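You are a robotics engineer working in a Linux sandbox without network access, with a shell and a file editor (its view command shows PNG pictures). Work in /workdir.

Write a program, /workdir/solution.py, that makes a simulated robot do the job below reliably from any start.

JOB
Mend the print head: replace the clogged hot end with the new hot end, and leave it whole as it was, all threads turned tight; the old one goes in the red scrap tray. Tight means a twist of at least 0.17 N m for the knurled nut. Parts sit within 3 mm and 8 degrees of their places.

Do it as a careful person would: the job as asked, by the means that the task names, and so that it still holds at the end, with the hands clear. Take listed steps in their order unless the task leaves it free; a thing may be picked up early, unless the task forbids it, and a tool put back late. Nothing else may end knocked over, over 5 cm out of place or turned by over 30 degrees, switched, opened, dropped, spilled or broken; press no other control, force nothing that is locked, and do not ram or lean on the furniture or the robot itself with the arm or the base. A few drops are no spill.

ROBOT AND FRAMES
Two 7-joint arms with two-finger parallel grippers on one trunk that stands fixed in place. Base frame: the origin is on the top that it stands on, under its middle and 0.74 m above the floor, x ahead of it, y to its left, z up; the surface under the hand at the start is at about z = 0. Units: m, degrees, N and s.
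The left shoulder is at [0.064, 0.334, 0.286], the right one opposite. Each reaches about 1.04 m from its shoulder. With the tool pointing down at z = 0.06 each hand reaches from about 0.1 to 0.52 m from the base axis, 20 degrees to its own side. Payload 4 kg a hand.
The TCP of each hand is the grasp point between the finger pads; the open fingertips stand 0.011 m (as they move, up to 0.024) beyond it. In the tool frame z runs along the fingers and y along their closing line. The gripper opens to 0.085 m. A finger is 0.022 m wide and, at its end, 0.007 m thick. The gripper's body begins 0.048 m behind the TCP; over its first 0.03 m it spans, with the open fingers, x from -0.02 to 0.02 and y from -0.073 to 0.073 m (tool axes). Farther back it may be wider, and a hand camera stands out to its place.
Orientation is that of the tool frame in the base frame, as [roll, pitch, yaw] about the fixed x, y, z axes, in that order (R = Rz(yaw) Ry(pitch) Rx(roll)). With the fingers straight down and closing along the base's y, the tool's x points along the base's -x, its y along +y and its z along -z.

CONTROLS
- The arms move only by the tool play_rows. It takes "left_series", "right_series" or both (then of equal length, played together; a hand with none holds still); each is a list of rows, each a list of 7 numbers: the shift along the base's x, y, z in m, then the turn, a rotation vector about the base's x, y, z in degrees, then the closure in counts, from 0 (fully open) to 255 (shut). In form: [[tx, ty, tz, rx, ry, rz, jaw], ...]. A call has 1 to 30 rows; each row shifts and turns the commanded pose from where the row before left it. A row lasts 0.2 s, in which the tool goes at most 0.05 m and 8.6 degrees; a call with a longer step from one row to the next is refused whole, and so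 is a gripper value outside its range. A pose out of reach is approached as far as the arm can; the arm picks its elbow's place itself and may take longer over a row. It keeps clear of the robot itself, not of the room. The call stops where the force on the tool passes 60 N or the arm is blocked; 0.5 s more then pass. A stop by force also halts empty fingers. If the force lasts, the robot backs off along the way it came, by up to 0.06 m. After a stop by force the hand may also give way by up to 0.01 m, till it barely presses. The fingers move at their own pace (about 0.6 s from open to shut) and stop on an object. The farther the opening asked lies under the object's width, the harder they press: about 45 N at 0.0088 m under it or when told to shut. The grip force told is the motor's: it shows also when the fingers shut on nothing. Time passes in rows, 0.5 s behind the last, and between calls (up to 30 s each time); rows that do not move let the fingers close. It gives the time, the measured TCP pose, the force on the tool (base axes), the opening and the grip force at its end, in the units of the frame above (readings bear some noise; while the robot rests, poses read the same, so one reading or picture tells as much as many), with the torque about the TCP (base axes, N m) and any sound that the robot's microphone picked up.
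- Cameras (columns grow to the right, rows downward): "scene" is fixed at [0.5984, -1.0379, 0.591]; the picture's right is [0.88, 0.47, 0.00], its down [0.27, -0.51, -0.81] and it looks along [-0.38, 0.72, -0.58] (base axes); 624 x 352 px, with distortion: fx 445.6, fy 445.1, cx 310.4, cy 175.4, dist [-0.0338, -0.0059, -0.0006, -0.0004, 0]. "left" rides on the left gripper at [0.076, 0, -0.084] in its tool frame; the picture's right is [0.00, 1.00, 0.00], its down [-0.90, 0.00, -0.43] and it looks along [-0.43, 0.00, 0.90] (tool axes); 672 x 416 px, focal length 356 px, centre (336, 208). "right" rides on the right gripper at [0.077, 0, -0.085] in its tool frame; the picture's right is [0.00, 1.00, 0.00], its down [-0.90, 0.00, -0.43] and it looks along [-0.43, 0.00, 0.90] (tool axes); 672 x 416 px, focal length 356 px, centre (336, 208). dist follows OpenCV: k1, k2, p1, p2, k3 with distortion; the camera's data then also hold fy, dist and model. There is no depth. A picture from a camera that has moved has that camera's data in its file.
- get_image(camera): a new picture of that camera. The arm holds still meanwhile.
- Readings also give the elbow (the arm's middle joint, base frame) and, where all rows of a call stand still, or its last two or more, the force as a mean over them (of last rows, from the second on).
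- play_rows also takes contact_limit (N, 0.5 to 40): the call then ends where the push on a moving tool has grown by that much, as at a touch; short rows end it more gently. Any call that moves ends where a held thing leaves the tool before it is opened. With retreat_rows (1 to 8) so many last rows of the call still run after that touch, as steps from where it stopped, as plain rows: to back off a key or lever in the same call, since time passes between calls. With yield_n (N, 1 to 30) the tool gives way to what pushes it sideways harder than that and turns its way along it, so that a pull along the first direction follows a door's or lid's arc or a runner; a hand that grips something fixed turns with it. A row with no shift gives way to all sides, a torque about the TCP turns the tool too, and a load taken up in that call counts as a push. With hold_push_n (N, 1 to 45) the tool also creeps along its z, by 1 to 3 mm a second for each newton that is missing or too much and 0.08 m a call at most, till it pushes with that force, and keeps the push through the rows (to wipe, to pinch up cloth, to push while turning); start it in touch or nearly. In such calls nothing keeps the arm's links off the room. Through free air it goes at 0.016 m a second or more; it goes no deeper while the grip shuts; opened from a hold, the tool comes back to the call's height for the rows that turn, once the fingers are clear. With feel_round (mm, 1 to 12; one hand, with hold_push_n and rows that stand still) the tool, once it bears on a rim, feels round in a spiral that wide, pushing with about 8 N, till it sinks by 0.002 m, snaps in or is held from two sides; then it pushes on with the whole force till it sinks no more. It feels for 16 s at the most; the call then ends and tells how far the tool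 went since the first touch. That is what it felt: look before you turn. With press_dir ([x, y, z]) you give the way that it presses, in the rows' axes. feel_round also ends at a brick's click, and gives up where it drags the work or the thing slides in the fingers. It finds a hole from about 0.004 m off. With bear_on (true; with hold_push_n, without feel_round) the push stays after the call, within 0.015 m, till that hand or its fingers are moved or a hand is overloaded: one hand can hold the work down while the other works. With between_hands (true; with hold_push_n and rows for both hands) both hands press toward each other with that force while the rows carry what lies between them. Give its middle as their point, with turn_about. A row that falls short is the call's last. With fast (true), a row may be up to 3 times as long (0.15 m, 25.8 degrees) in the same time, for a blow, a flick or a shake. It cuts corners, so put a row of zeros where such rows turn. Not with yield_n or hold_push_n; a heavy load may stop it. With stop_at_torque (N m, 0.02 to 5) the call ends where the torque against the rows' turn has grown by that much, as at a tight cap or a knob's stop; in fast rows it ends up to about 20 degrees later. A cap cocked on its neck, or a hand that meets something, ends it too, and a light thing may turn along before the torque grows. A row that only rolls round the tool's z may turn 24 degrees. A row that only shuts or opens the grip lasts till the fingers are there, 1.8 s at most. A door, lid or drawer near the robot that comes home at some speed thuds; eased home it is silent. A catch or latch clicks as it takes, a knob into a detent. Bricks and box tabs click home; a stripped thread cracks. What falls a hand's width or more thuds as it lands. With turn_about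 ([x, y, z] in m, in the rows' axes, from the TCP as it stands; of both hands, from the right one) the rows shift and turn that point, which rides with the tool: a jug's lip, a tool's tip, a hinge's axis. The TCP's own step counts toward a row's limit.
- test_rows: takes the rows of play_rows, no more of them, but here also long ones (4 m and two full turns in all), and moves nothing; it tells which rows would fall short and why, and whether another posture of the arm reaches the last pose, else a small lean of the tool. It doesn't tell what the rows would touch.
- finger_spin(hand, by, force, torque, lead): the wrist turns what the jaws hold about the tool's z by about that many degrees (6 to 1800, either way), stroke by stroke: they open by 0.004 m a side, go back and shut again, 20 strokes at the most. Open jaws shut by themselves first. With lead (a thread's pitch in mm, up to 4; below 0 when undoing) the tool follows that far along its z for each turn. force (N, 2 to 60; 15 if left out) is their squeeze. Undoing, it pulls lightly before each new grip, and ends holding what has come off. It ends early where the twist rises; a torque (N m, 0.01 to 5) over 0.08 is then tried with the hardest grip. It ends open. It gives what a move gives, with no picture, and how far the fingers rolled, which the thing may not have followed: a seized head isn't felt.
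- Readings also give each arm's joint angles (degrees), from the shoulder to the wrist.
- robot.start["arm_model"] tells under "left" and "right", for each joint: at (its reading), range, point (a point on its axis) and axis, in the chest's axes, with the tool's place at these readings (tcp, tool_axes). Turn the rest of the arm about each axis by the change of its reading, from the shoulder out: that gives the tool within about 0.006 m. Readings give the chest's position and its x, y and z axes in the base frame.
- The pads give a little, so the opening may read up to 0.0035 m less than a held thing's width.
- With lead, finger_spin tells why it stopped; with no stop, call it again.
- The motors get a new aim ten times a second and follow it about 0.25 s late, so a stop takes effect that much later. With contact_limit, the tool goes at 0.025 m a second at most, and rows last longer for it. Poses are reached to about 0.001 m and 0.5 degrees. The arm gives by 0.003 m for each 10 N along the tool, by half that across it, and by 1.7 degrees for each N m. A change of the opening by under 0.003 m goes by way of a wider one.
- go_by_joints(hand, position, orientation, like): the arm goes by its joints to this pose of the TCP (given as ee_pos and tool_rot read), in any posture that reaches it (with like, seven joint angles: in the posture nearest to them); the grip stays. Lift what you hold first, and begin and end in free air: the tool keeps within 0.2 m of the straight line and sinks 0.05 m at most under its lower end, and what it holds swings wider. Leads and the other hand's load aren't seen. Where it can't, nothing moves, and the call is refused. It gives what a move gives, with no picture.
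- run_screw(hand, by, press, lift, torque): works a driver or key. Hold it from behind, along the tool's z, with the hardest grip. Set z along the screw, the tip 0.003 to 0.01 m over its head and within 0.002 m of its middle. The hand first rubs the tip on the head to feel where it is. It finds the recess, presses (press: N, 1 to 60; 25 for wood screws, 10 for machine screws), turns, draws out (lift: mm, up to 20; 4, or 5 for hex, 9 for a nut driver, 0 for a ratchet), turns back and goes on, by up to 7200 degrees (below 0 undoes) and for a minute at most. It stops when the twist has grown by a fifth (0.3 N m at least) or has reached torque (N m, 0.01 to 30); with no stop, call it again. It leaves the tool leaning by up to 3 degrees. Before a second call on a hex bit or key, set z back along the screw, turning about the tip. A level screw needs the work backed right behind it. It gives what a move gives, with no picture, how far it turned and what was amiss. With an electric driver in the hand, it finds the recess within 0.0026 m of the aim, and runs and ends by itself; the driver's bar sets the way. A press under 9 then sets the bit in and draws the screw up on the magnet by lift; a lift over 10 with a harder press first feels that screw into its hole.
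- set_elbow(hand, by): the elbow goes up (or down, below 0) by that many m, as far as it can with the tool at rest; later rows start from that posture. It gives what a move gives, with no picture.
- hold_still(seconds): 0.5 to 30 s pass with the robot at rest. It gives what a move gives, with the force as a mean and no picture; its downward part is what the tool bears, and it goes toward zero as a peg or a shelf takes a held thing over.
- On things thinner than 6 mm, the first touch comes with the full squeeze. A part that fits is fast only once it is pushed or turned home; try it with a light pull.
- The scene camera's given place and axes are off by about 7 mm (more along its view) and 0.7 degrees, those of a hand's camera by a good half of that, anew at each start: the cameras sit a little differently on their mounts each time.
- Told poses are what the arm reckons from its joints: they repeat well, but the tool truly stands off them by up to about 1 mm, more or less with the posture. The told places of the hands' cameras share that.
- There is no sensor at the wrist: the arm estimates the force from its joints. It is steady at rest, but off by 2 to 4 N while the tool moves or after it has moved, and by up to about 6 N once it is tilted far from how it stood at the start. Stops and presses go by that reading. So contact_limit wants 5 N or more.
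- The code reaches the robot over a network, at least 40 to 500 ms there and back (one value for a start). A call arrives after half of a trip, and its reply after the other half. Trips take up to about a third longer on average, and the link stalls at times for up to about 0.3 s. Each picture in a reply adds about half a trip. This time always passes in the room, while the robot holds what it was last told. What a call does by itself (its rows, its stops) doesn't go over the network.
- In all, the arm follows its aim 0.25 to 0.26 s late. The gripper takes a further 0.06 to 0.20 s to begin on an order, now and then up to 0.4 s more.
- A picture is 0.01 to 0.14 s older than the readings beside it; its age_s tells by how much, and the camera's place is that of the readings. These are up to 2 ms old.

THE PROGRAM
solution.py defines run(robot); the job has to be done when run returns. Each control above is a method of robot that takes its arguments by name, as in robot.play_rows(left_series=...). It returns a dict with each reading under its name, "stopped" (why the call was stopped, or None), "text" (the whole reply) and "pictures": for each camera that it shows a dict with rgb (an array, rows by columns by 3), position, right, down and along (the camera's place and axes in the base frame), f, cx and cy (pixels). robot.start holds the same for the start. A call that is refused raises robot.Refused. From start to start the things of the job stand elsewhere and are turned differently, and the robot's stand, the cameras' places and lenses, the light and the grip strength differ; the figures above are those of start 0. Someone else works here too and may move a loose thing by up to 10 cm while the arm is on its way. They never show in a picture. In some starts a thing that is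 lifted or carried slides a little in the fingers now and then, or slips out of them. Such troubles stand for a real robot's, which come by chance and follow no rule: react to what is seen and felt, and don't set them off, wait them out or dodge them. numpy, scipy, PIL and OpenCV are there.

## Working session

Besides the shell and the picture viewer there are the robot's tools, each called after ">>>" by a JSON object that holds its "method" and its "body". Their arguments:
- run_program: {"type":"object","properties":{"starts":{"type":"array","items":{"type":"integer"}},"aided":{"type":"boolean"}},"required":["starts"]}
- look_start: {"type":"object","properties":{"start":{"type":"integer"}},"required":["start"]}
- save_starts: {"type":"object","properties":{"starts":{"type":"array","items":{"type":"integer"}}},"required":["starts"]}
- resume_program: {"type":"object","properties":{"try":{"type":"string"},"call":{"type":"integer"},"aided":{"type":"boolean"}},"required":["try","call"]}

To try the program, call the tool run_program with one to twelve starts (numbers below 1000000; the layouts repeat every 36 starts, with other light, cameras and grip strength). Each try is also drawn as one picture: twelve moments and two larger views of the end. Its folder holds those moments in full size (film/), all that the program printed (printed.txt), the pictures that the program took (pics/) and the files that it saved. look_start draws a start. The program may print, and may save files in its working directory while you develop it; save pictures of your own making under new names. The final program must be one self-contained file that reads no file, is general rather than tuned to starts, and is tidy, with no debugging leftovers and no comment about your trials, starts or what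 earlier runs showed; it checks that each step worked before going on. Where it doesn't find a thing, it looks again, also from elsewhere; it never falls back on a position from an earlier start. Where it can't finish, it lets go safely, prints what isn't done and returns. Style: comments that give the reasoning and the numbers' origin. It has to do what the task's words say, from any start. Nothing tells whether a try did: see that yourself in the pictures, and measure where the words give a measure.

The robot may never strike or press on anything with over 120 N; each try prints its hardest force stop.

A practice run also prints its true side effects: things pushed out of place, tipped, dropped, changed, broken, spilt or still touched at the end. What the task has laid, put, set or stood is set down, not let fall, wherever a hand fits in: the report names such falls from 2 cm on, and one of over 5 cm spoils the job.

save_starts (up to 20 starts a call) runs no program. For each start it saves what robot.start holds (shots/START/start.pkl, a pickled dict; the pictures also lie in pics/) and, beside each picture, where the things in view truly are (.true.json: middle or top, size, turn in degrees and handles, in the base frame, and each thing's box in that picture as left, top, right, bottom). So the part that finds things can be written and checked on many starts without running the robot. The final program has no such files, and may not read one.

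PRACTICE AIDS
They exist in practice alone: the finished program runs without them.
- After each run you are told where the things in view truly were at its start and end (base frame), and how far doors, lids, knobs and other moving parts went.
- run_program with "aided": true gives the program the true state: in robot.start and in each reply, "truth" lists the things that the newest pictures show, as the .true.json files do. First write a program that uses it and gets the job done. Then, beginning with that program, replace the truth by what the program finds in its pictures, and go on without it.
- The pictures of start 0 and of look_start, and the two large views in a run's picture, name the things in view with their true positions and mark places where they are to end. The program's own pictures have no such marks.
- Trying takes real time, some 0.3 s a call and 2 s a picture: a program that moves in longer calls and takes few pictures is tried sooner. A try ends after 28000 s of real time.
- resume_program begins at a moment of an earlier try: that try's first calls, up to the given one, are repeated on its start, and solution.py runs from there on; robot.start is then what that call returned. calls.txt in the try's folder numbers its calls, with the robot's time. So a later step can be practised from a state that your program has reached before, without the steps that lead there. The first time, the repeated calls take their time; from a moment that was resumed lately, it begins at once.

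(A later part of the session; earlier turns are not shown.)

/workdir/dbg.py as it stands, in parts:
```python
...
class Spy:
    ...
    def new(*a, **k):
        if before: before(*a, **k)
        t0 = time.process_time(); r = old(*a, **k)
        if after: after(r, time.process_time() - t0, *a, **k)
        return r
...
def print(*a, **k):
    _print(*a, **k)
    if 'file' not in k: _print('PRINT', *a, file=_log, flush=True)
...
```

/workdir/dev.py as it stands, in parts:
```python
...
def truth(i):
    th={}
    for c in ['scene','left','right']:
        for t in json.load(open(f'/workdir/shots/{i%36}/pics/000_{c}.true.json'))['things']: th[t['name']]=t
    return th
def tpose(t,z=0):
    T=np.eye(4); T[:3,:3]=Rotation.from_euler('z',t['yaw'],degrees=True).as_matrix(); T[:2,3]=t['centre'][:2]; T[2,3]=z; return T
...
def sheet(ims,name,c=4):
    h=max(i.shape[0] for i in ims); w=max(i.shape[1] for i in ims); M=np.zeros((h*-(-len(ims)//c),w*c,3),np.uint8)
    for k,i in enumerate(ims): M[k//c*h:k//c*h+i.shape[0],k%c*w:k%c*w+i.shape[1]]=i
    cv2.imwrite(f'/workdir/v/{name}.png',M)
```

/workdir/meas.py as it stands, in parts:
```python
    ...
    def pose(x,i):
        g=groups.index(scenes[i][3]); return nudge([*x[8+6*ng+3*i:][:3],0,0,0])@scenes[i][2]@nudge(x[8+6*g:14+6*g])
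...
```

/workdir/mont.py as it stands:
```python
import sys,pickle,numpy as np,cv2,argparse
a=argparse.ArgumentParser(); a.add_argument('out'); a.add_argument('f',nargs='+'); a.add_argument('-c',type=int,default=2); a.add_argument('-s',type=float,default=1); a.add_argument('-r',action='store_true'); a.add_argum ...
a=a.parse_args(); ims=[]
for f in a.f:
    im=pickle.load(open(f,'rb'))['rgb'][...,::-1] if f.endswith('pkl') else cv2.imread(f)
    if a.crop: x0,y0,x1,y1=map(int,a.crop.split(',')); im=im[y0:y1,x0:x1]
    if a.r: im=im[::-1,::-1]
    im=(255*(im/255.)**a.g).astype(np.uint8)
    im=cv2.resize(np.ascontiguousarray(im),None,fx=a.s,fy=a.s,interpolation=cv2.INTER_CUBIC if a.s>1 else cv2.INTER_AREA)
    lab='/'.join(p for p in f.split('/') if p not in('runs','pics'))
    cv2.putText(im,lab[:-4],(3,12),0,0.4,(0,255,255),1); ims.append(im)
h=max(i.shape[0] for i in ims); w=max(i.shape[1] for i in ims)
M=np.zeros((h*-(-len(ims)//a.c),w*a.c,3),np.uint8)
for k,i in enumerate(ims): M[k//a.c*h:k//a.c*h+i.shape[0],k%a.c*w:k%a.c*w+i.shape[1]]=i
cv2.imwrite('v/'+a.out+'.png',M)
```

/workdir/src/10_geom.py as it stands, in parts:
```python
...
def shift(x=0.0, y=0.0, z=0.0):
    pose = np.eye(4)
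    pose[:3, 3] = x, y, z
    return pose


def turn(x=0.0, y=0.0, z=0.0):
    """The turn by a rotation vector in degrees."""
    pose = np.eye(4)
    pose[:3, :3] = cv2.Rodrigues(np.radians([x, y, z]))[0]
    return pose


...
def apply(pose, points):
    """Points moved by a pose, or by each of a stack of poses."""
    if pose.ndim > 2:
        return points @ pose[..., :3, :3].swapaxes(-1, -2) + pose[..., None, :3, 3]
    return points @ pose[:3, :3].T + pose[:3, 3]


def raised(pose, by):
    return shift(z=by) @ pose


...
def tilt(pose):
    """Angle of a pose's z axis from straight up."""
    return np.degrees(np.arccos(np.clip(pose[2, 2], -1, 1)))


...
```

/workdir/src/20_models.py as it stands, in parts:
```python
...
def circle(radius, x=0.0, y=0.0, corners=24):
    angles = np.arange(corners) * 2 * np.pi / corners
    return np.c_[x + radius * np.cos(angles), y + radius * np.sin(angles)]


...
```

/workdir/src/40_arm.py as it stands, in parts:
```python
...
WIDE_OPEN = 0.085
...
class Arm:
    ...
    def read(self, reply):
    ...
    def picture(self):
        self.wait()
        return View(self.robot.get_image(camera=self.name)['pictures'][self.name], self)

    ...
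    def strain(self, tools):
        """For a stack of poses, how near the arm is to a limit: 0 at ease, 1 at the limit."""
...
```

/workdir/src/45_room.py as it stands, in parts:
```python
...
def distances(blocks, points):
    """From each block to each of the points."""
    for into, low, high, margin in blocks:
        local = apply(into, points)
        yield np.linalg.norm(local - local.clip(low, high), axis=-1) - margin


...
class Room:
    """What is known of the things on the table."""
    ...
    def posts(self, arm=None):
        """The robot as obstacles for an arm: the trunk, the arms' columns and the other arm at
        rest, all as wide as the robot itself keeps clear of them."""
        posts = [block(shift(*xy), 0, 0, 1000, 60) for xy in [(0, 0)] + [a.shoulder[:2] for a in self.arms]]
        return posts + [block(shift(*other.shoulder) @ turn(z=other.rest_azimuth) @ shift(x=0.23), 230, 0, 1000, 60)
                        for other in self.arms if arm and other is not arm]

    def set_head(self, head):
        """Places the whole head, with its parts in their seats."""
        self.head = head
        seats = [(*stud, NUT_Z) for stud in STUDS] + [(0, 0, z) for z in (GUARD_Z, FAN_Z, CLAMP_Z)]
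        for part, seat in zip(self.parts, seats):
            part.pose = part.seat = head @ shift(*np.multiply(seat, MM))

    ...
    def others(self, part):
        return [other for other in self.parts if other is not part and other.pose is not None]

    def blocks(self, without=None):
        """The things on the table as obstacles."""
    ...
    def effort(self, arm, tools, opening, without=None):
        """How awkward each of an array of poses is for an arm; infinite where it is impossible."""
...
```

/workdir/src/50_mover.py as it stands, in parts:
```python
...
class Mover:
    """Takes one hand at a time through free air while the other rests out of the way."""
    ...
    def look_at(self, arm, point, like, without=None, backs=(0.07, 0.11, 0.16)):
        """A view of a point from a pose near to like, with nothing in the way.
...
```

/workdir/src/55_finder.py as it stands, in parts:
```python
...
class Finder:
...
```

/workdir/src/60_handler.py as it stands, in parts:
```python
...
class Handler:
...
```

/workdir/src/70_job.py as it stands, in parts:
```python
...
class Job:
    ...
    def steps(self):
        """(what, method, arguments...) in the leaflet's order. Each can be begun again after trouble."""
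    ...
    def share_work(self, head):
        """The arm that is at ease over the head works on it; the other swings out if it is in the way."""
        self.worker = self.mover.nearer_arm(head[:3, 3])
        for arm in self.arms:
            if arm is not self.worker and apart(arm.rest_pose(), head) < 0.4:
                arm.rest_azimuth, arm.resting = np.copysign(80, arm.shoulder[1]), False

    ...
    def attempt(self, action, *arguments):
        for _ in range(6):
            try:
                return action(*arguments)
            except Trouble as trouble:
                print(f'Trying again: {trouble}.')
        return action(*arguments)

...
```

>>> {"method": "run_program", "body": {"starts": [12,28,2,3,8,10,15,16,23,30,32,33], "aided": true}}

```text
start 12: the program ran to its end; ended at 63 s after 30 calls; force stops 0; side effects: none; picture: runs/013_start12/film.png
truly, at the start (base frame, m): hot end middle [0.258, -0.053, 0.008], turned -19.0 degrees; hot end clamp middle [0.188, -0.082, 0.047], turned -90.0 degrees; head fan middle [0.188, -0.082, 0.065], turned -90.0 degrees; fan guard middle [0.188, -0.082, 0.077], turned -90.0 degrees; knurled nut middle [0.208, -0.102, 0.089], turned -90.0 degrees; knurled nut middle [0.168, -0.062, 0.089], turned -90.0 degrees; clogged hot end middle [0.18, -0.082, 0.044], turned -90.0 degrees; red scrap tray top [0.08, -0.183, 0.004], turned -116.0 degrees; print head leaflet middle [0.482, -0.01, 0.133], turned -83.0 degrees
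truly, at the end (base frame, m): hot end middle [0.258, -0.053, 0.008], turned -19.0 degrees; hot end clamp middle [0.188, -0.082, 0.047], turned -90.0 degrees; head fan middle [0.188, -0.082, 0.065], turned -90.0 degrees; fan guard middle [0.188, -0.082, 0.077], turned -90.0 degrees; knurled nut middle [0.208, -0.102, 0.089], turned -90.0 degrees; knurled nut middle [0.168, -0.062, 0.089], turned -90.0 degrees; clogged hot end middle [0.18, -0.082, 0.044], turned -90.0 degrees; red scrap tray top [0.08, -0.183, 0.004], turned -116.0 degrees; scrap tray middle [0.08, -0.183, 0.011], turned -116.0 degrees; print head leaflet middle [0.482, -0.01, 0.133], turned -83.0 degrees

start 28: the program ran to its end; ended at 57 s after 30 calls; force stops 0; side effects: none; picture: runs/013_start28/film.png
truly, at the start (base frame, m): hot end middle [0.06, -0.215, 0.008], turned -119.0 degrees; hot end clamp middle [0.191, -0.208, 0.047], turned -45.0 degrees; head fan middle [0.191, -0.208, 0.065], turned -45.0 degrees; fan guard middle [0.191, -0.208, 0.077], turned -45.0 degrees; knurled nut middle [0.219, -0.208, 0.089], turned -45.0 degrees; knurled nut middle [0.163, -0.208, 0.089], turned -45.0 degrees; clogged hot end middle [0.185, -0.214, 0.044], turned -45.0 degrees; red scrap tray top [0.303, -0.428, 0.004], turned 151.0 degrees; print head leaflet middle [0.355, -0.079, 0.133], turned -30.0 degrees; scrap tray middle [0.303, -0.428, 0.011], turned 151.0 degrees
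truly, at the end (base frame, m): hot end middle [0.06, -0.215, 0.008], turned -119.0 degrees; hot end clamp middle [0.191, -0.208, 0.047], turned -45.0 degrees; head fan middle [0.191, -0.208, 0.065], turned -45.0 degrees; fan guard middle [0.191, -0.208, 0.077], turned -45.0 degrees; knurled nut middle [0.219, -0.208, 0.089], turned -45.0 degrees; knurled nut middle [0.163, -0.208, 0.089], turned -45.0 degrees; clogged hot end middle [0.185, -0.214, 0.044], turned -45.0 degrees; red scrap tray top [0.303, -0.428, 0.004], turned 151.0 degrees; print head leaflet middle [0.355, -0.079, 0.133], turned -30.0 degrees; scrap tray middle [0.303, -0.428, 0.011], turned 151.0 degrees

start 2: the program ran to its end; ended at 50 s after 30 calls; force stops 0; side effects: none; picture: runs/013_start2/film.png
truly, at the start (base frame, m): hot end middle [0.433, -0.424, 0.008], turned 162.0 degrees; hot end clamp middle [0.262, -0.279, 0.047], turned -45.0 degrees; head fan middle [0.262, -0.279, 0.065], turned -45.0 degrees; fan guard middle [0.262, -0.279, 0.077], turned -45.0 degrees; knurled nut middle [0.29, -0.279, 0.089], turned -45.0 degrees; knurled nut middle [0.233, -0.279, 0.089], turned -45.0 degrees; clogged hot end middle [0.256, -0.284, 0.044], turned -45.0 degrees; red scrap tray top [0.277, -0.469, 0.004], turned 125.0 degrees; print head leaflet middle [0.369, -0.065, 0.133], turned -52.0 degrees; scrap tray middle [0.277, -0.469, 0.011], turned 125.0 degrees
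truly, at the end (base frame, m): hot end middle [0.433, -0.424, 0.008], turned 162.0 degrees; hot end clamp middle [0.262, -0.279, 0.047], turned -45.0 degrees; head fan middle [0.262, -0.279, 0.065], turned -45.0 degrees; fan guard middle [0.262, -0.279, 0.077], turned -45.0 degrees; knurled nut middle [0.29, -0.279, 0.089], turned -45.0 degrees; knurled nut middle [0.233, -0.279, 0.089], turned -45.0 degrees; clogged hot end middle [0.256, -0.284, 0.044], turned -45.0 degrees; red scrap tray top [0.277, -0.469, 0.004], turned 125.0 degrees; scrap tray middle [0.277, -0.469, 0.011], turned 125.0 degrees; print head leaflet middle [0.369, -0.065, 0.133], turned -52.0 degrees

start 3: the program ran to its end; ended at 53 s after 30 calls; force stops 0; side effects: none; picture: runs/013_start3/film.png
truly, at the start (base frame, m): hot end middle [0.163, -0.293, 0.008], turned -6.0 degrees; hot end clamp middle [0.262, -0.279, 0.047], turned -45.0 degrees; head fan middle [0.262, -0.279, 0.065], turned -45.0 degrees; fan guard middle [0.262, -0.279, 0.077], turned -45.0 degrees; knurled nut middle [0.29, -0.279, 0.089], turned -45.0 degrees; knurled nut middle [0.233, -0.279, 0.089], turned -45.0 degrees; clogged hot end middle [0.256, -0.284, 0.044], turned -45.0 degrees; red scrap tray top [0.495, -0.512, 0.004], turned -45.0 degrees; print head leaflet middle [0.442, -0.144, 0.133], turned -61.0 degrees; scrap tray middle [0.495, -0.512, 0.011], turned -45.0 degrees
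truly, at the end (base frame, m): hot end middle [0.163, -0.293, 0.008], turned -6.0 degrees; hot end clamp middle [0.262, -0.279, 0.047], turned -45.0 degrees; head fan middle [0.262, -0.279, 0.065], turned -45.0 degrees; fan guard middle [0.262, -0.279, 0.077], turned -45.0 degrees; knurled nut middle [0.29, -0.279, 0.089], turned -45.0 degrees; knurled nut middle [0.233, -0.279, 0.089], turned -45.0 degrees; clogged hot end middle [0.256, -0.284, 0.044], turned -45.0 degrees; red scrap tray top [0.495, -0.512, 0.004], turned -45.0 degrees; print head leaflet middle [0.442, -0.144, 0.133], turned -61.0 degrees; scrap tray middle [0.495, -0.512, 0.011], turned -45.0 degrees

start 8: the program ran to its end; ended at 60 s after 30 calls; force stops 0; side effects: none; picture: runs/013_start8/film.png
truly, at the start (base frame, m): hot end middle [0.206, -0.328, 0.008], turned -80.0 degrees; hot end clamp middle [0.262, -0.279, 0.047], turned -45.0 degrees; head fan middle [0.262, -0.279, 0.065], turned -45.0 degrees; fan guard middle [0.262, -0.279, 0.077], turned -45.0 degrees; knurled nut middle [0.29, -0.279, 0.089], turned -45.0 degrees; knurled nut middle [0.233, -0.279, 0.089], turned -45.0 degrees; clogged hot end middle [0.256, -0.284, 0.044], turned -45.0 degrees; red scrap tray top [0.362, -0.506, 0.004], turned 11.0 degrees; print head leaflet middle [0.509, -0.098, 0.133], turned -49.0 degrees; scrap tray middle [0.362, -0.506, 0.011], turned 11.0 degrees
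truly, at the end (base frame, m): hot end middle [0.206, -0.328, 0.008], turned -80.0 degrees; hot end clamp middle [0.262, -0.279, 0.047], turned -45.0 degrees; head fan middle [0.262, -0.279, 0.065], turned -45.0 degrees; fan guard middle [0.262, -0.279, 0.077], turned -45.0 degrees; knurled nut middle [0.29, -0.279, 0.089], turned -45.0 degrees; knurled nut middle [0.233, -0.279, 0.089], turned -45.0 degrees; clogged hot end middle [0.256, -0.284, 0.044], turned -45.0 degrees; red scrap tray top [0.362, -0.506, 0.004], turned 11.0 degrees; scrap tray middle [0.362, -0.506, 0.011], turned 11.0 degrees; print head leaflet middle [0.509, -0.098, 0.133], turned -49.0 degrees

start 10: the program ran to its end; ended at 51 s after 30 calls; force stops 0; side effects: none; picture: runs/013_start10/film.png
truly, at the start (base frame, m): hot end middle [0.267, -0.178, 0.008], turned 160.0 degrees; hot end clamp middle [0.262, -0.279, 0.047], turned -45.0 degrees; head fan middle [0.262, -0.279, 0.065], turned -45.0 degrees; fan guard middle [0.262, -0.279, 0.077], turned -45.0 degrees; knurled nut middle [0.29, -0.279, 0.089], turned -45.0 degrees; knurled nut middle [0.233, -0.279, 0.089], turned -45.0 degrees; clogged hot end middle [0.256, -0.284, 0.044], turned -45.0 degrees; red scrap tray top [0.392, -0.277, 0.004], turned -134.0 degrees; print head leaflet middle [0.529, -0.143, 0.133], turned -46.0 degrees; scrap tray middle [0.392, -0.277, 0.011], turned -134.0 degrees
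truly, at the end (base frame, m): hot end middle [0.267, -0.178, 0.008], turned 160.0 degrees; hot end clamp middle [0.262, -0.279, 0.047], turned -45.0 degrees; head fan middle [0.262, -0.279, 0.065], turned -45.0 degrees; fan guard middle [0.262, -0.279, 0.077], turned -45.0 degrees; knurled nut middle [0.29, -0.279, 0.089], turned -45.0 degrees; knurled nut middle [0.233, -0.279, 0.089], turned -45.0 degrees; clogged hot end middle [0.256, -0.284, 0.044], turned -45.0 degrees; red scrap tray top [0.392, -0.277, 0.004], turned -134.0 degrees; scrap tray middle [0.392, -0.277, 0.011], turned -134.0 degrees; print head leaflet middle [0.529, -0.143, 0.133], turned -46.0 degrees

start 15: the program ran to its end; ended at 53 s after 30 calls; force stops 0; side effects: none; picture: runs/013_start15/film.png
truly, at the start (base frame, m): hot end middle [0.339, -0.262, 0.008], turned -39.0 degrees; hot end clamp middle [0.262, -0.279, 0.047], turned -45.0 degrees; head fan middle [0.262, -0.279, 0.065], turned -45.0 degrees; fan guard middle [0.262, -0.279, 0.077], turned -45.0 degrees; knurled nut middle [0.29, -0.279, 0.089], turned -45.0 degrees; knurled nut middle [0.233, -0.279, 0.089], turned -45.0 degrees; clogged hot end middle [0.256, -0.284, 0.044], turned -45.0 degrees; red scrap tray top [0.269, -0.442, 0.004], turned -46.0 degrees; print head leaflet middle [0.476, -0.108, 0.133], turned -43.0 degrees; scrap tray middle [0.269, -0.442, 0.011], turned -46.0 degrees
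truly, at the end (base frame, m): hot end middle [0.339, -0.262, 0.008], turned -39.0 degrees; hot end clamp middle [0.262, -0.279, 0.047], turned -45.0 degrees; head fan middle [0.262, -0.279, 0.065], turned -45.0 degrees; fan guard middle [0.262, -0.279, 0.077], turned -45.0 degrees; knurled nut middle [0.29, -0.279, 0.089], turned -45.0 degrees; knurled nut middle [0.233, -0.279, 0.089], turned -45.0 degrees; clogged hot end middle [0.256, -0.284, 0.044], turned -45.0 degrees; red scrap tray top [0.269, -0.442, 0.004], turned -46.0 degrees; scrap tray middle [0.269, -0.442, 0.011], turned -46.0 degrees; print head leaflet middle [0.476, -0.108, 0.133], turned -43.0 degrees

start 16: the program ran to its end; ended at 57 s after 30 calls; force stops 0; side effects: none; picture: runs/013_start16/film.png
truly, at the start (base frame, m): hot end middle [0.172, -0.3, 0.008], turned -71.0 degrees; hot end clamp middle [0.262, -0.279, 0.047], turned -45.0 degrees; head fan middle [0.262, -0.279, 0.065], turned -45.0 degrees; fan guard middle [0.262, -0.279, 0.077], turned -45.0 degrees; knurled nut middle [0.29, -0.279, 0.089], turned -45.0 degrees; knurled nut middle [0.233, -0.279, 0.089], turned -45.0 degrees; clogged hot end middle [0.256, -0.284, 0.044], turned -45.0 degrees; red scrap tray top [0.414, -0.313, 0.004], turned 38.0 degrees; print head leaflet middle [0.493, -0.084, 0.133], turned -40.0 degrees; scrap tray middle [0.414, -0.313, 0.011], turned 38.0 degrees
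truly, at the end (base frame, m): hot end middle [0.172, -0.3, 0.008], turned -71.0 degrees; hot end clamp middle [0.262, -0.279, 0.047], turned -45.0 degrees; head fan middle [0.262, -0.279, 0.065], turned -45.0 degrees; fan guard middle [0.262, -0.279, 0.077], turned -45.0 degrees; knurled nut middle [0.29, -0.279, 0.089], turned -45.0 degrees; knurled nut middle [0.233, -0.279, 0.089], turned -45.0 degrees; clogged hot end middle [0.256, -0.284, 0.044], turned -45.0 degrees; red scrap tray top [0.414, -0.313, 0.004], turned 38.0 degrees; scrap tray middle [0.414, -0.313, 0.011], turned 38.0 degrees; print head leaflet middle [0.493, -0.084, 0.133], turned -40.0 degrees

start 23: the program ran to its end; ended at 59 s after 30 calls; force stops 0; side effects: none; picture: runs/013_start23/film.png
truly, at the start (base frame, m): hot end middle [0.281, -0.185, 0.008], turned 171.0 degrees; hot end clamp middle [0.262, -0.279, 0.047], turned -45.0 degrees; head fan middle [0.262, -0.279, 0.065], turned -45.0 degrees; fan guard middle [0.262, -0.279, 0.077], turned -45.0 degrees; knurled nut middle [0.29, -0.279, 0.089], turned -45.0 degrees; knurled nut middle [0.233, -0.279, 0.089], turned -45.0 degrees; clogged hot end middle [0.256, -0.284, 0.044], turned -45.0 degrees; red scrap tray top [0.45, -0.461, 0.004], turned 26.0 degrees; print head leaflet middle [0.342, -0.03, 0.133], turned -44.0 degrees; scrap tray middle [0.45, -0.461, 0.011], turned 26.0 degrees
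truly, at the end (base frame, m): hot end middle [0.281, -0.185, 0.008], turned 171.0 degrees; hot end clamp middle [0.262, -0.279, 0.047], turned -45.0 degrees; head fan middle [0.262, -0.279, 0.065], turned -45.0 degrees; fan guard middle [0.262, -0.279, 0.077], turned -45.0 degrees; knurled nut middle [0.29, -0.279, 0.089], turned -45.0 degrees; knurled nut middle [0.233, -0.279, 0.089], turned -45.0 degrees; clogged hot end middle [0.256, -0.284, 0.044], turned -45.0 degrees; red scrap tray top [0.45, -0.461, 0.004], turned 26.0 degrees; print head leaflet middle [0.342, -0.03, 0.133], turned -44.0 degrees; scrap tray middle [0.45, -0.461, 0.011], turned 26.0 degrees

start 30: the program ran to its end; ended at 50 s after 30 calls; force stops 0; side effects: none; picture: runs/013_start30/film.png
truly, at the start (base frame, m): hot end middle [0.446, -0.45, 0.008], turned 165.0 degrees; hot end clamp middle [0.262, -0.279, 0.047], turned -45.0 degrees; head fan middle [0.262, -0.279, 0.065], turned -45.0 degrees; fan guard middle [0.262, -0.279, 0.077], turned -45.0 degrees; knurled nut middle [0.29, -0.279, 0.089], turned -45.0 degrees; knurled nut middle [0.233, -0.279, 0.089], turned -45.0 degrees; clogged hot end middle [0.256, -0.284, 0.044], turned -45.0 degrees; red scrap tray top [0.238, -0.424, 0.004], turned -150.0 degrees; print head leaflet middle [0.361, -0.079, 0.133], turned -37.0 degrees; scrap tray middle [0.238, -0.424, 0.011], turned -150.0 degrees
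truly, at the end (base frame, m): hot end middle [0.446, -0.45, 0.008], turned 165.0 degrees; hot end clamp middle [0.262, -0.279, 0.047], turned -45.0 degrees; head fan middle [0.262, -0.279, 0.065], turned -45.0 degrees; fan guard middle [0.262, -0.279, 0.077], turned -45.0 degrees; knurled nut middle [0.29, -0.279, 0.089], turned -45.0 degrees; knurled nut middle [0.233, -0.279, 0.089], turned -45.0 degrees; clogged hot end middle [0.256, -0.284, 0.044], turned -45.0 degrees; red scrap tray top [0.238, -0.424, 0.004], turned -150.0 degrees; scrap tray middle [0.238, -0.424, 0.011], turned -150.0 degrees; print head leaflet middle [0.361, -0.079, 0.133], turned -37.0 degrees

start 32: the program ran to its end; ended at 57 s after 34 calls; force stops 0; side effects: none; picture: runs/013_start32/film.png
truly, at the start (base frame, m): hot end middle [0.167, -0.419, 0.008], turned -28.0 degrees; hot end clamp middle [0.262, -0.279, 0.047], turned -45.0 degrees; head fan middle [0.262, -0.279, 0.065], turned -45.0 degrees; fan guard middle [0.262, -0.279, 0.077], turned -45.0 degrees; knurled nut middle [0.29, -0.279, 0.089], turned -45.0 degrees; knurled nut middle [0.233, -0.279, 0.089], turned -45.0 degrees; clogged hot end middle [0.256, -0.284, 0.044], turned -45.0 degrees; red scrap tray top [0.386, -0.539, 0.004], turned 57.0 degrees; print head leaflet middle [0.487, -0.149, 0.133], turned -46.0 degrees; scrap tray middle [0.386, -0.539, 0.011], turned 57.0 degrees
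truly, at the end (base frame, m): hot end middle [0.167, -0.419, 0.008], turned -28.0 degrees; hot end clamp middle [0.262, -0.279, 0.047], turned -45.0 degrees; head fan middle [0.262, -0.279, 0.065], turned -45.0 degrees; fan guard middle [0.262, -0.279, 0.077], turned -45.0 degrees; knurled nut middle [0.29, -0.279, 0.089], turned -45.0 degrees; knurled nut middle [0.233, -0.279, 0.089], turned -45.0 degrees; clogged hot end middle [0.256, -0.284, 0.044], turned -45.0 degrees; red scrap tray top [0.386, -0.539, 0.004], turned 57.0 degrees; print head leaflet middle [0.487, -0.149, 0.133], turned -46.0 degrees; scrap tray middle [0.386, -0.539, 0.011], turned 57.0 degrees

start 33: the program ran to its end; ended at 51 s after 30 calls; force stops 0; side effects: none; picture: runs/013_start33/film.png
truly, at the start (base frame, m): hot end middle [0.299, -0.389, 0.008], turned -113.0 degrees; hot end clamp middle [0.262, -0.279, 0.047], turned -45.0 degrees; head fan middle [0.262, -0.279, 0.065], turned -45.0 degrees; fan guard middle [0.262, -0.279, 0.077], turned -45.0 degrees; knurled nut middle [0.29, -0.279, 0.089], turned -45.0 degrees; knurled nut middle [0.233, -0.279, 0.089], turned -45.0 degrees; clogged hot end middle [0.256, -0.284, 0.044], turned -45.0 degrees; red scrap tray top [0.495, -0.512, 0.004], turned -45.0 degrees; print head leaflet middle [0.401, -0.16, 0.133], turned -46.0 degrees; scrap tray middle [0.495, -0.512, 0.011], turned -45.0 degrees
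truly, at the end (base frame, m): hot end middle [0.299, -0.389, 0.008], turned -113.0 degrees; hot end clamp middle [0.262, -0.279, 0.047], turned -45.0 degrees; head fan middle [0.262, -0.279, 0.065], turned -45.0 degrees; fan guard middle [0.262, -0.279, 0.077], turned -45.0 degrees; knurled nut middle [0.29, -0.279, 0.089], turned -45.0 degrees; knurled nut middle [0.233, -0.279, 0.089], turned -45.0 degrees; clogged hot end middle [0.256, -0.284, 0.044], turned -45.0 degrees; red scrap tray top [0.495, -0.512, 0.004], turned -45.0 degrees; print head leaflet middle [0.401, -0.16, 0.133], turned -46.0 degrees; scrap tray middle [0.495, -0.512, 0.011], turned -45.0 degrees
```

```bash
cd /workdir; for d in runs/013*; do echo "$d $(stat -c %y $d/job00.pkl | cut -c12-19) $(stat -c %y $d/log.txt | cut -c12-19) $(grep -E 'leaflet|tray|PRINT' $d/log.txt | sed 's/t0.0//; s/cpu.*//' | tr -d '\n') $(grep 'head \[' $d/log.txt | tail -1 | sed 's/t0.0.*sup//')" | tr -s ' '; done
cat > plan.py <<'E'
"""Offline check of the planner: a kinematic stand-in for the robot, and no vision."""
import sys,glob,os,time,io,contextlib
from dev import *
os.chdir('/tmp'); exec(compile(''.join(open(f).read() for f in sorted(glob.glob('/workdir/src/*.py'))),'solution','exec')); os.chdir('/workdir')
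import types; sys.modules['sol']=sys.modules['__main__']
def _spy(): return None
def _shape(k): return globals()[k]
def make(i):
    s=pickle.load(open(f'shots/{i}/start.pkl','rb')); th=truth(i); job=Job.__new__(Job); job.robot=SimpleNamespace(start=s)
    job.arms=[Arm(job.robot,'left'),Arm(job.robot,'right')]; room=job.room=Room(job.arms); job.mover=Mover(job.arms,room); job.finder=Finder(room,job.mover); job.handler=Handler(job.arms,room,job.mover,job.finder)
    room.set_head(tpose(th['head fan'])); job.share_work(room.head); room.leaflet=tpose(th['print head leaflet'])@shift(y=-.0965)
    room.tray=tpose(th['scrap tray']) if i!=12 else shift(.08,-.183)@turn(z=-116); room.new.pose=tpose(th['hot end'])@shift(y=.0044)
    f=glob.glob(f'runs/*_start{i}/job02.pkl')
    if f: r=pickle.load(open(sorted(f)[-1],'rb')).room; room.places,room.place_room=r.places,r.place_room
    else:
        g=np.arange(-.36,.36,.024); P=np.array([(x,y) for x in g for y in g]); room.places=P+room.head[:2,3]; u=room.places@[.7071,.7071]
        room.place_room=np.minimum.reduce([u+.225,.3-u,.31-np.hypot(*P.T),room.places@[.7071,-.7071]-.03,np.linalg.norm(room.places-room.new.pose[:2,3],axis=1)-.04])
    return job
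def stub():
    def play(a,path,**k): a.resting=False; a.pose=path[-1]; a.opening=a.part.width if a.part else max(WIDE_OPEN*(1-a.jaw/255),getattr(a,'w',0) if a.jaw>250 else 0); ROWS[0]+=len(path); return False
    def can(a,path):
        s=a.strain(np.array(path)).max()
        if s>1.25: OUT.append('[path strain %.2f]'%s)
        return True
    Arm.play=play; Arm.can_follow=can; Arm.wait=lambda a:None; Arm.picture=lambda a:SimpleNamespace(tool=a.pose)
    def spin(a,by,**k): a.stopped='come off' if by<0 else ''; a.pose=a.pose@turn(z=np.sign(by)*min(130,abs(by)/10)); return by>0
    Arm.spin=spin; Finder.check=lambda s,arm,part,like:s.mover.look_at(arm,apply(part.pose,part.middle),like,part); Finder.measure_hold=lambda s,a:a.picture(); Finder.check_tray=lambda s,v:None
    def lower(s,arm,tool,step=0): arm.pose=tool; return 0
    Handler.lower=lower; cg,cp=Handler.choose_grip,Handler.choose_place
    def choose_grip(s,part,st):
        arm,g=cg(s,part,st); arm.w=part.width; T=part.pose@g; OUT.append('%s:%s%d(%.1f)'%(part.name[:3],arm.name[0].upper(),round(180-tilt(T)),s.room.effort(arm,T,part.opening,part))); return arm,g
    def choose_place(s,arm,st):
        stage,p=cp(s,arm,st); OUT.append('>%d,%d'%tuple(p[:2,3]*100) if len(stage.poses)>1 else '>'); return stage,p
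    Handler.choose_grip,Handler.choose_place=choose_grip,choose_place
    def find_old(j): j.room.old.pose=j.room.new.seat=raised(j.room.head,.036)
    Job.find_old=find_old
OUT=[]; ROWS=[0]
if __name__=='__main__' and len(sys.argv)>1:
    stub()
    for i in (range(36) if sys.argv[1]=='all' else map(int,sys.argv[1:])):
        job=make(i); OUT.clear(); t0=time.time(); b=io.StringIO()
        with contextlib.redirect_stdout(b):
            try:
                for st in job.steps()[2:-1]:
                    n=len(OUT); job.attempt(*st[1:])
                    if 'hot end' not in st[0]: OUT[n:]=[o for o in OUT[n:] if o[0]=='[']
            except Trouble as t: print('FAIL',st[0],t)
        print(i,' '.join(OUT),'%.0fs'%(time.time()-t0),sorted(set(b.getvalue().split('\n')[:-1])) or '')
E
python3 plan.py all
```

```text
runs/013_start10 12:24:17 12:25:17 leaflet 2.07 [457.6, -208.4, 0.0] y-46.0 tray [393.5, -278.6, -0.0] y47.4 head [262.1, -278.5, 0.0] y135.0 [0.69, 0.75, 0.72]
runs/013_start12 12:23:57 12:25:08 leaflet 1.79 [383.4, -23.0, 0.0] y-82.0 tray [80.4, -183.2, -0.0] y64.0 head [188.4, -82.3, 0.2] y89.9 [0.71, 0.76, 0.75]
runs/013_start15 12:23:35 12:24:37 leaflet 1.78 [408.8, -179.3, 0.0] y-42.0 tray [270.3, -443.3, -0.0] y134.3 head [261.8, -278.7, -0.0] y135.0 [0.71, 0.77, 0.75]
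runs/013_start16 12:23:35 12:24:35 leaflet 1.60 [428.9, -158.1, 0.0] y-40.0 tray [415.2, -314.5, -0.0] y39.2 head [261.9, -278.6, -0.0] y135.0 [0.65, 0.71, 0.7]
runs/013_start2 12:23:56 12:24:55 leaflet 2.42 [291.0, -124.6, 0.0] y-52.0 tray [278.1, -469.9, -0.0] y125.2 head [261.7, -278.4, -0.5] y135.1 [0.71, 0.74, 0.74]
runs/013_start23 12:23:34 12:24:31 leaflet 2.57 [274.5, -99.3, 0.0] y-44.0 tray [450.3, -462.9, -0.0] y26.2 head [261.5, -278.6, -0.1] y134.9 [0.72, 0.76, 0.75]
runs/013_start28 12:23:57 12:25:00 leaflet 2.03 [302.7, -163.0, 0.0] y-30.0 tray [304.8, -428.2, -0.0] y-29.2 head [191.4, -208.0, -0.1] y135.0 [0.72, 0.75, 0.76]
runs/013_start3 12:24:13 12:25:18 leaflet 2.60 [356.5, -189.4, 0.0] y-62.0 tray [497.6, -512.4, -0.0] y134.8 head [261.7, -278.7, -0.3] y135.0 [0.66, 0.7, 0.7]
runs/013_start30 12:23:35 12:24:34 leaflet 2.05 [301.7, -158.6, 0.0] y-36.0 tray [238.3, -424.6, -0.0] y30.1 head [261.8, -278.4, -0.6] y135.0 [0.7, 0.75, 0.74]
runs/013_start32 12:23:55 12:24:59 leaflet 2.12 [413.5, -218.5, 0.0] y-46.0 tray [384.0, -540.9, -0.0] y56.7 head [260.9, -278.7, -0.3] y135.0 [0.74, 0.79, 0.75]
runs/013_start33 12:24:17 12:25:19 leaflet 2.29 [328.6, -226.6, 0.0] y-46.0 tray [496.8, -512.9, -0.0] y135.0 head [262.0, -278.5, -0.2] y135.0 [0.7, 0.72, 0.73]
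runs/013_start8 12:24:17 12:25:22 leaflet 2.08 [434.6, -157.9, 0.0] y-50.0 tray [363.4, -507.7, -0.0] y11.1 head [261.7, -278.7, -0.0] y135.0 [0.74, 0.78, 0.77]
0  2s ['FAIL take off the clamp no hand can take the clamp where it lies', 'Trying again: no hand can take the clamp where it lies.']
1  21s ['FAIL scrap the clogged hot end no hand can take the clogged hot end where it lies', 'Trying again: no hand can take the clogged hot end where it lies.']
2  26s ['FAIL scrap the clogged hot end no hand can take the clogged hot end where it lies', 'Trying again: no hand can take the clogged hot end where it lies.']
3 clo:L0(2.1) >0,-15 clo:R40(2.4) >50,-50 >50,-50 >50,-50 >48,-51 new:L30(3.7) >0,-18 >-2,-20 >0,-18 >0,-15 >-2,-18 >0,-20 >-2,-18 4s ['FAIL fit the new hot end the left hand cannot get to [-0.014 -0.183  0.055]', 'Trying again: the left hand cannot get to [ 0.008 -0.177  0.055].', 'Trying again: the left hand cannot get to [ 0.008 -0.201  0.055].', 'Trying again: the left hand cannot get to [ 0.01  -0.159  0.055].', 'Trying again: the left hand cannot get to [ 0.01  -0.183  0.055].', 'Trying again: the left hand cannot get to [-0.016 -0.177  0.055].', 'Trying again: the left hand cannot get to [-0.016 -0.201  0.055].', 'Trying again: the right hand cannot get to [ 0.507 -0.5    0.058].', 'Trying again: the right hand cannot get to [ 0.51  -0.503  0.058].', 'Trying again: the right hand cannot get to [ 0.512 -0.508  0.058].']
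4  9s ['FAIL scrap the clogged hot end no hand can take the clogged hot end where it lies', 'Trying again: no hand can take the clogged hot end where it lies.']
5  23s ['FAIL scrap the clogged hot end no hand can take the clogged hot end where it lies', 'Trying again: no hand can take the clogged hot end where it lies.']
6  18s ['FAIL scrap the clogged hot end no hand can take the clogged hot end where it lies', 'Trying again: no hand can take the clogged hot end where it lies.']
7  2s ['FAIL take off the clamp no hand can take the clamp where it lies', 'Trying again: no hand can take the clamp where it lies.']
8 clo:L0(2.1) >40,-27 clo:R0(0.6) >36,-49 49s ['FAIL fit the new hot end no hand can take the new hot end where it lies', 'Trying again: no hand can take the new hot end where it lies.']
9  22s ['FAIL scrap the clogged hot end no hand can take the clogged hot end where it lies', 'Trying again: no hand can take the clogged hot end where it lies.']
10 clo:L0(2.1) >38,-27 new:L0(0.8) > [path strain 1.26] 6s 
11  2s ['FAIL take off the clamp no hand can take the clamp where it lies', 'Trying again: no hand can take the clamp where it lies.']
12 clo:L0(2.1) >8,-18 49s ['FAIL fit the new hot end no hand can take the new hot end where it lies', 'Trying again: no hand can take the new hot end where it lies.']
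13 clo:L0(2.1) >2,-20 clo:L20(0.8) >43,-36 >43,-36 >44,-37 >43,-36 new:L40(1.4) >2,-18 new:L0(0.8) > [path strain 1.26] 5s ['Trying again: the left hand cannot get to [ 0.43  -0.362  0.06 ].', 'Trying again: the left hand cannot get to [ 0.433 -0.36   0.06 ].', 'Trying again: the left hand cannot get to [ 0.443 -0.367  0.06 ].']
14  2s ['FAIL take off the fan no hand can take the fan where it lies', 'Trying again: no hand can take the fan where it lies.']
15 clo:L0(2.1) >-1,-20 clo:L20(0.9) >26,-43 >26,-43 >26,-43 >27,-43 >27,-42 >28,-42 new:L0(0.8) > [path strain 1.26] 6s ['Trying again: the left hand cannot get to [ 0.263 -0.43   0.06 ].', 'Trying again: the left hand cannot get to [ 0.266 -0.429  0.06 ].', 'Trying again: the left hand cannot get to [ 0.269 -0.429  0.06 ].', 'Trying again: the left hand cannot get to [ 0.271 -0.422  0.06 ].', 'Trying again: the left hand cannot get to [ 0.273 -0.429  0.06 ].']
16 clo:L0(2.1) >40,-29 53s ['FAIL fit the new hot end no hand can take the new hot end where it lies', 'Trying again: no hand can take the new hot end where it lies.']
17  6s ['FAIL scrap the clogged hot end no hand can take the clogged hot end where it lies', 'Trying again: no hand can take the clogged hot end where it lies.']
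18  12s ['FAIL scrap the clogged hot end no hand can take the clogged hot end where it lies', 'Trying again: no hand can take the clogged hot end where it lies.']
19  15s ['FAIL scrap the clogged hot end no hand can take the clogged hot end where it lies', 'Trying again: no hand can take the clogged hot end where it lies.']
20 clo:L0(2.1) >2,-20 clo:L30(1.4) >45,-41 >45,-41 >46,-41 >48,-42 >45,-41 >48,-41 >48,-41 3s ['FAIL scrap the clogged hot end the left hand cannot get to [ 0.485 -0.411  0.059]', 'Trying again: the left hand cannot get to [ 0.448 -0.409  0.059].', 'Trying again: the left hand cannot get to [ 0.452 -0.407  0.059].', 'Trying again: the left hand cannot get to [ 0.456 -0.406  0.059].', 'Trying again: the left hand cannot get to [ 0.46  -0.414  0.059].', 'Trying again: the left hand cannot get to [ 0.478 -0.414  0.059].', 'Trying again: the left hand cannot get to [ 0.481 -0.412  0.059].']
21  1s ['FAIL take off the fan no hand can take the fan where it lies', 'Trying again: no hand can take the fan where it lies.']
22  2s ['FAIL take off the clamp no hand can take the clamp where it lies', 'Trying again: no hand can take the clamp where it lies.']
23  24s ['FAIL scrap the clogged hot end no hand can take the clogged hot end where it lies', 'Trying again: no hand can take the clogged hot end where it lies.']
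24 clo:L0(2.1) >0,-15 clo:R40(1.9) >50,-50 >50,-50 >48,-51 new:L0(0.8) > [path strain 1.26] 6s ['Trying again: the right hand cannot get to [ 0.51  -0.503  0.058].', 'Trying again: the right hand cannot get to [ 0.512 -0.508  0.058].']
25  9s ['FAIL scrap the clogged hot end no hand can take the clogged hot end where it lies', 'Trying again: no hand can take the clogged hot end where it lies.']
26  2s ['FAIL take off the clamp no hand can take the clamp where it lies', 'Trying again: no hand can take the clamp where it lies.']
27  2s ['FAIL take off the clamp no hand can take the clamp where it lies', 'Trying again: no hand can take the clamp where it lies.']
28  9s ['FAIL scrap the clogged hot end no hand can take the clogged hot end where it lies', 'Trying again: no hand can take the clogged hot end where it lies.', 'Trying again: the left hand cannot get to [-0.047 -0.207  0.05 ].', 'Trying again: the left hand cannot get to [-0.047 -0.208  0.05 ].', 'Trying again: the left hand cannot get to [-0.048 -0.206  0.05 ].', 'Trying again: the left hand cannot get to [-0.049 -0.206  0.05 ].', 'Trying again: the left hand cannot get to [-0.119 -0.351  0.05 ].', 'Trying again: the left hand cannot get to [-0.119 -0.352  0.05 ].', 'Trying again: the left hand cannot get to [-0.121 -0.352  0.05 ].']
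29  16s ['FAIL scrap the clogged hot end no hand can take the clogged hot end where it lies', 'Trying again: no hand can take the clogged hot end where it lies.']
30  15s ['FAIL scrap the clogged hot end no hand can take the clogged hot end where it lies', 'Trying again: no hand can take the clogged hot end where it lies.', 'Trying again: the left hand cannot get to [-0.047 -0.136  0.051].']
31 clo:L0(2.1) >0,-21 clo:L30(1.7) >41,-46 >40,-46 >39,-46 >42,-45 >25,-47 >27,-47 >27,-47 3s ['FAIL scrap the clogged hot end the left hand cannot get to [ 0.274 -0.467  0.055]', 'Trying again: the left hand cannot get to [ 0.25  -0.467  0.055].', 'Trying again: the left hand cannot get to [ 0.266 -0.469  0.055].', 'Trying again: the left hand cannot get to [ 0.399 -0.458  0.059].', 'Trying again: the left hand cannot get to [ 0.405 -0.455  0.059].', 'Trying again: the left hand cannot get to [ 0.409 -0.453  0.059].', 'Trying again: the left hand cannot get to [ 0.427 -0.447  0.059].']
32 clo:L0(2.1) >0,-17 clo:R40(2.7) >39,-54 new:R40(3.2) >0,-16 new:L0(1.3) > [path strain 1.26] 5s 
33  10s ['FAIL scrap the clogged hot end no hand can take the clogged hot end where it lies', 'Trying again: no hand can take the clogged hot end where it lies.']
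34  1s ['FAIL take off the fan no hand can take the fan where it lies', 'Trying again: no hand can take the fan where it lies.']
35 clo:L0(2.1) >2,-20 clo:L30(1.4) >44,-39 >44,-39 >44,-39 >44,-39 new:R30(1.0) >4,-17 new:L0(2.2) > [path strain 1.26] 4s ['Trying again: the left hand cannot get to [ 0.438 -0.392  0.059].', 'Trying again: the left hand cannot get to [ 0.441 -0.39   0.059].', 'Trying again: the left hand cannot get to [ 0.445 -0.389  0.059].']
```

```bash
cd /workdir; cat >> plan.py <<'E'
def topmap(job,tag='',S=600):
    room=job.room; x,y=np.meshgrid(np.arange(-.15,.58,1/S),np.arange(.2,-.62,-1/S)); P=np.dstack([x,y,0*x+.002]); im=np.full(x.shape+(3,),255,np.uint8)
    px=lambda p:(int((p[0]+.15)*S),int((.2-p[1])*S))
    im[np.min(list(distances(room.posts(),P)),0)<=0]=(150,150,150); im[np.min(list(distances(room.blocks(),P)),0)<=0]=(200,160,120)
    for p,r in zip(room.places,room.place_room):
        if r>.02: cv2.circle(im,px(p),2 if r>.044 else 1,(0,160,0),-1)
    for part in room.others(None): cv2.polylines(im,[cv2.convexHull(np.array([px(p) for p in apply(part.pose,part.shape.corners)]))],True,(0,0,255))
    cv2.circle(im,px(job.arms[0].shoulder),int(.715*S),(0,0,0)); cv2.circle(im,px(job.arms[1].shoulder),int(.3*S),(0,0,0)); cv2.putText(im,str(tag),(5,20),0,.6,(0,0,0))
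    return im
E
cat > t4.py <<'E'
exec(open('plan.py').read())
stub(); ims=[]
for i in (2,8,12,16,28,30):
    job=make(i)
    for st in job.steps()[2:7]: job.attempt(*st[1:])
    ims.append(topmap(job,i))
sheet(ims,'m1',3)
E
python3 t4.py >/dev/null; python3 mont.py m2 runs/013_start28/pics/00[1-4]*.png runs/013_start12/pics/00[1-4]*.png -c 4 -s 0.5 2>&1 | tail -1; ls runs/013_start28/pics | head
```

```text
TypeError: unsupported operand type(s) for /: 'NoneType' and 'float'
000_left.json
000_left.png
000_right.json
000_right.png
000_scene.json
000_scene.png
008_left.json
008_left.png
013_left.json
013_left.png
```

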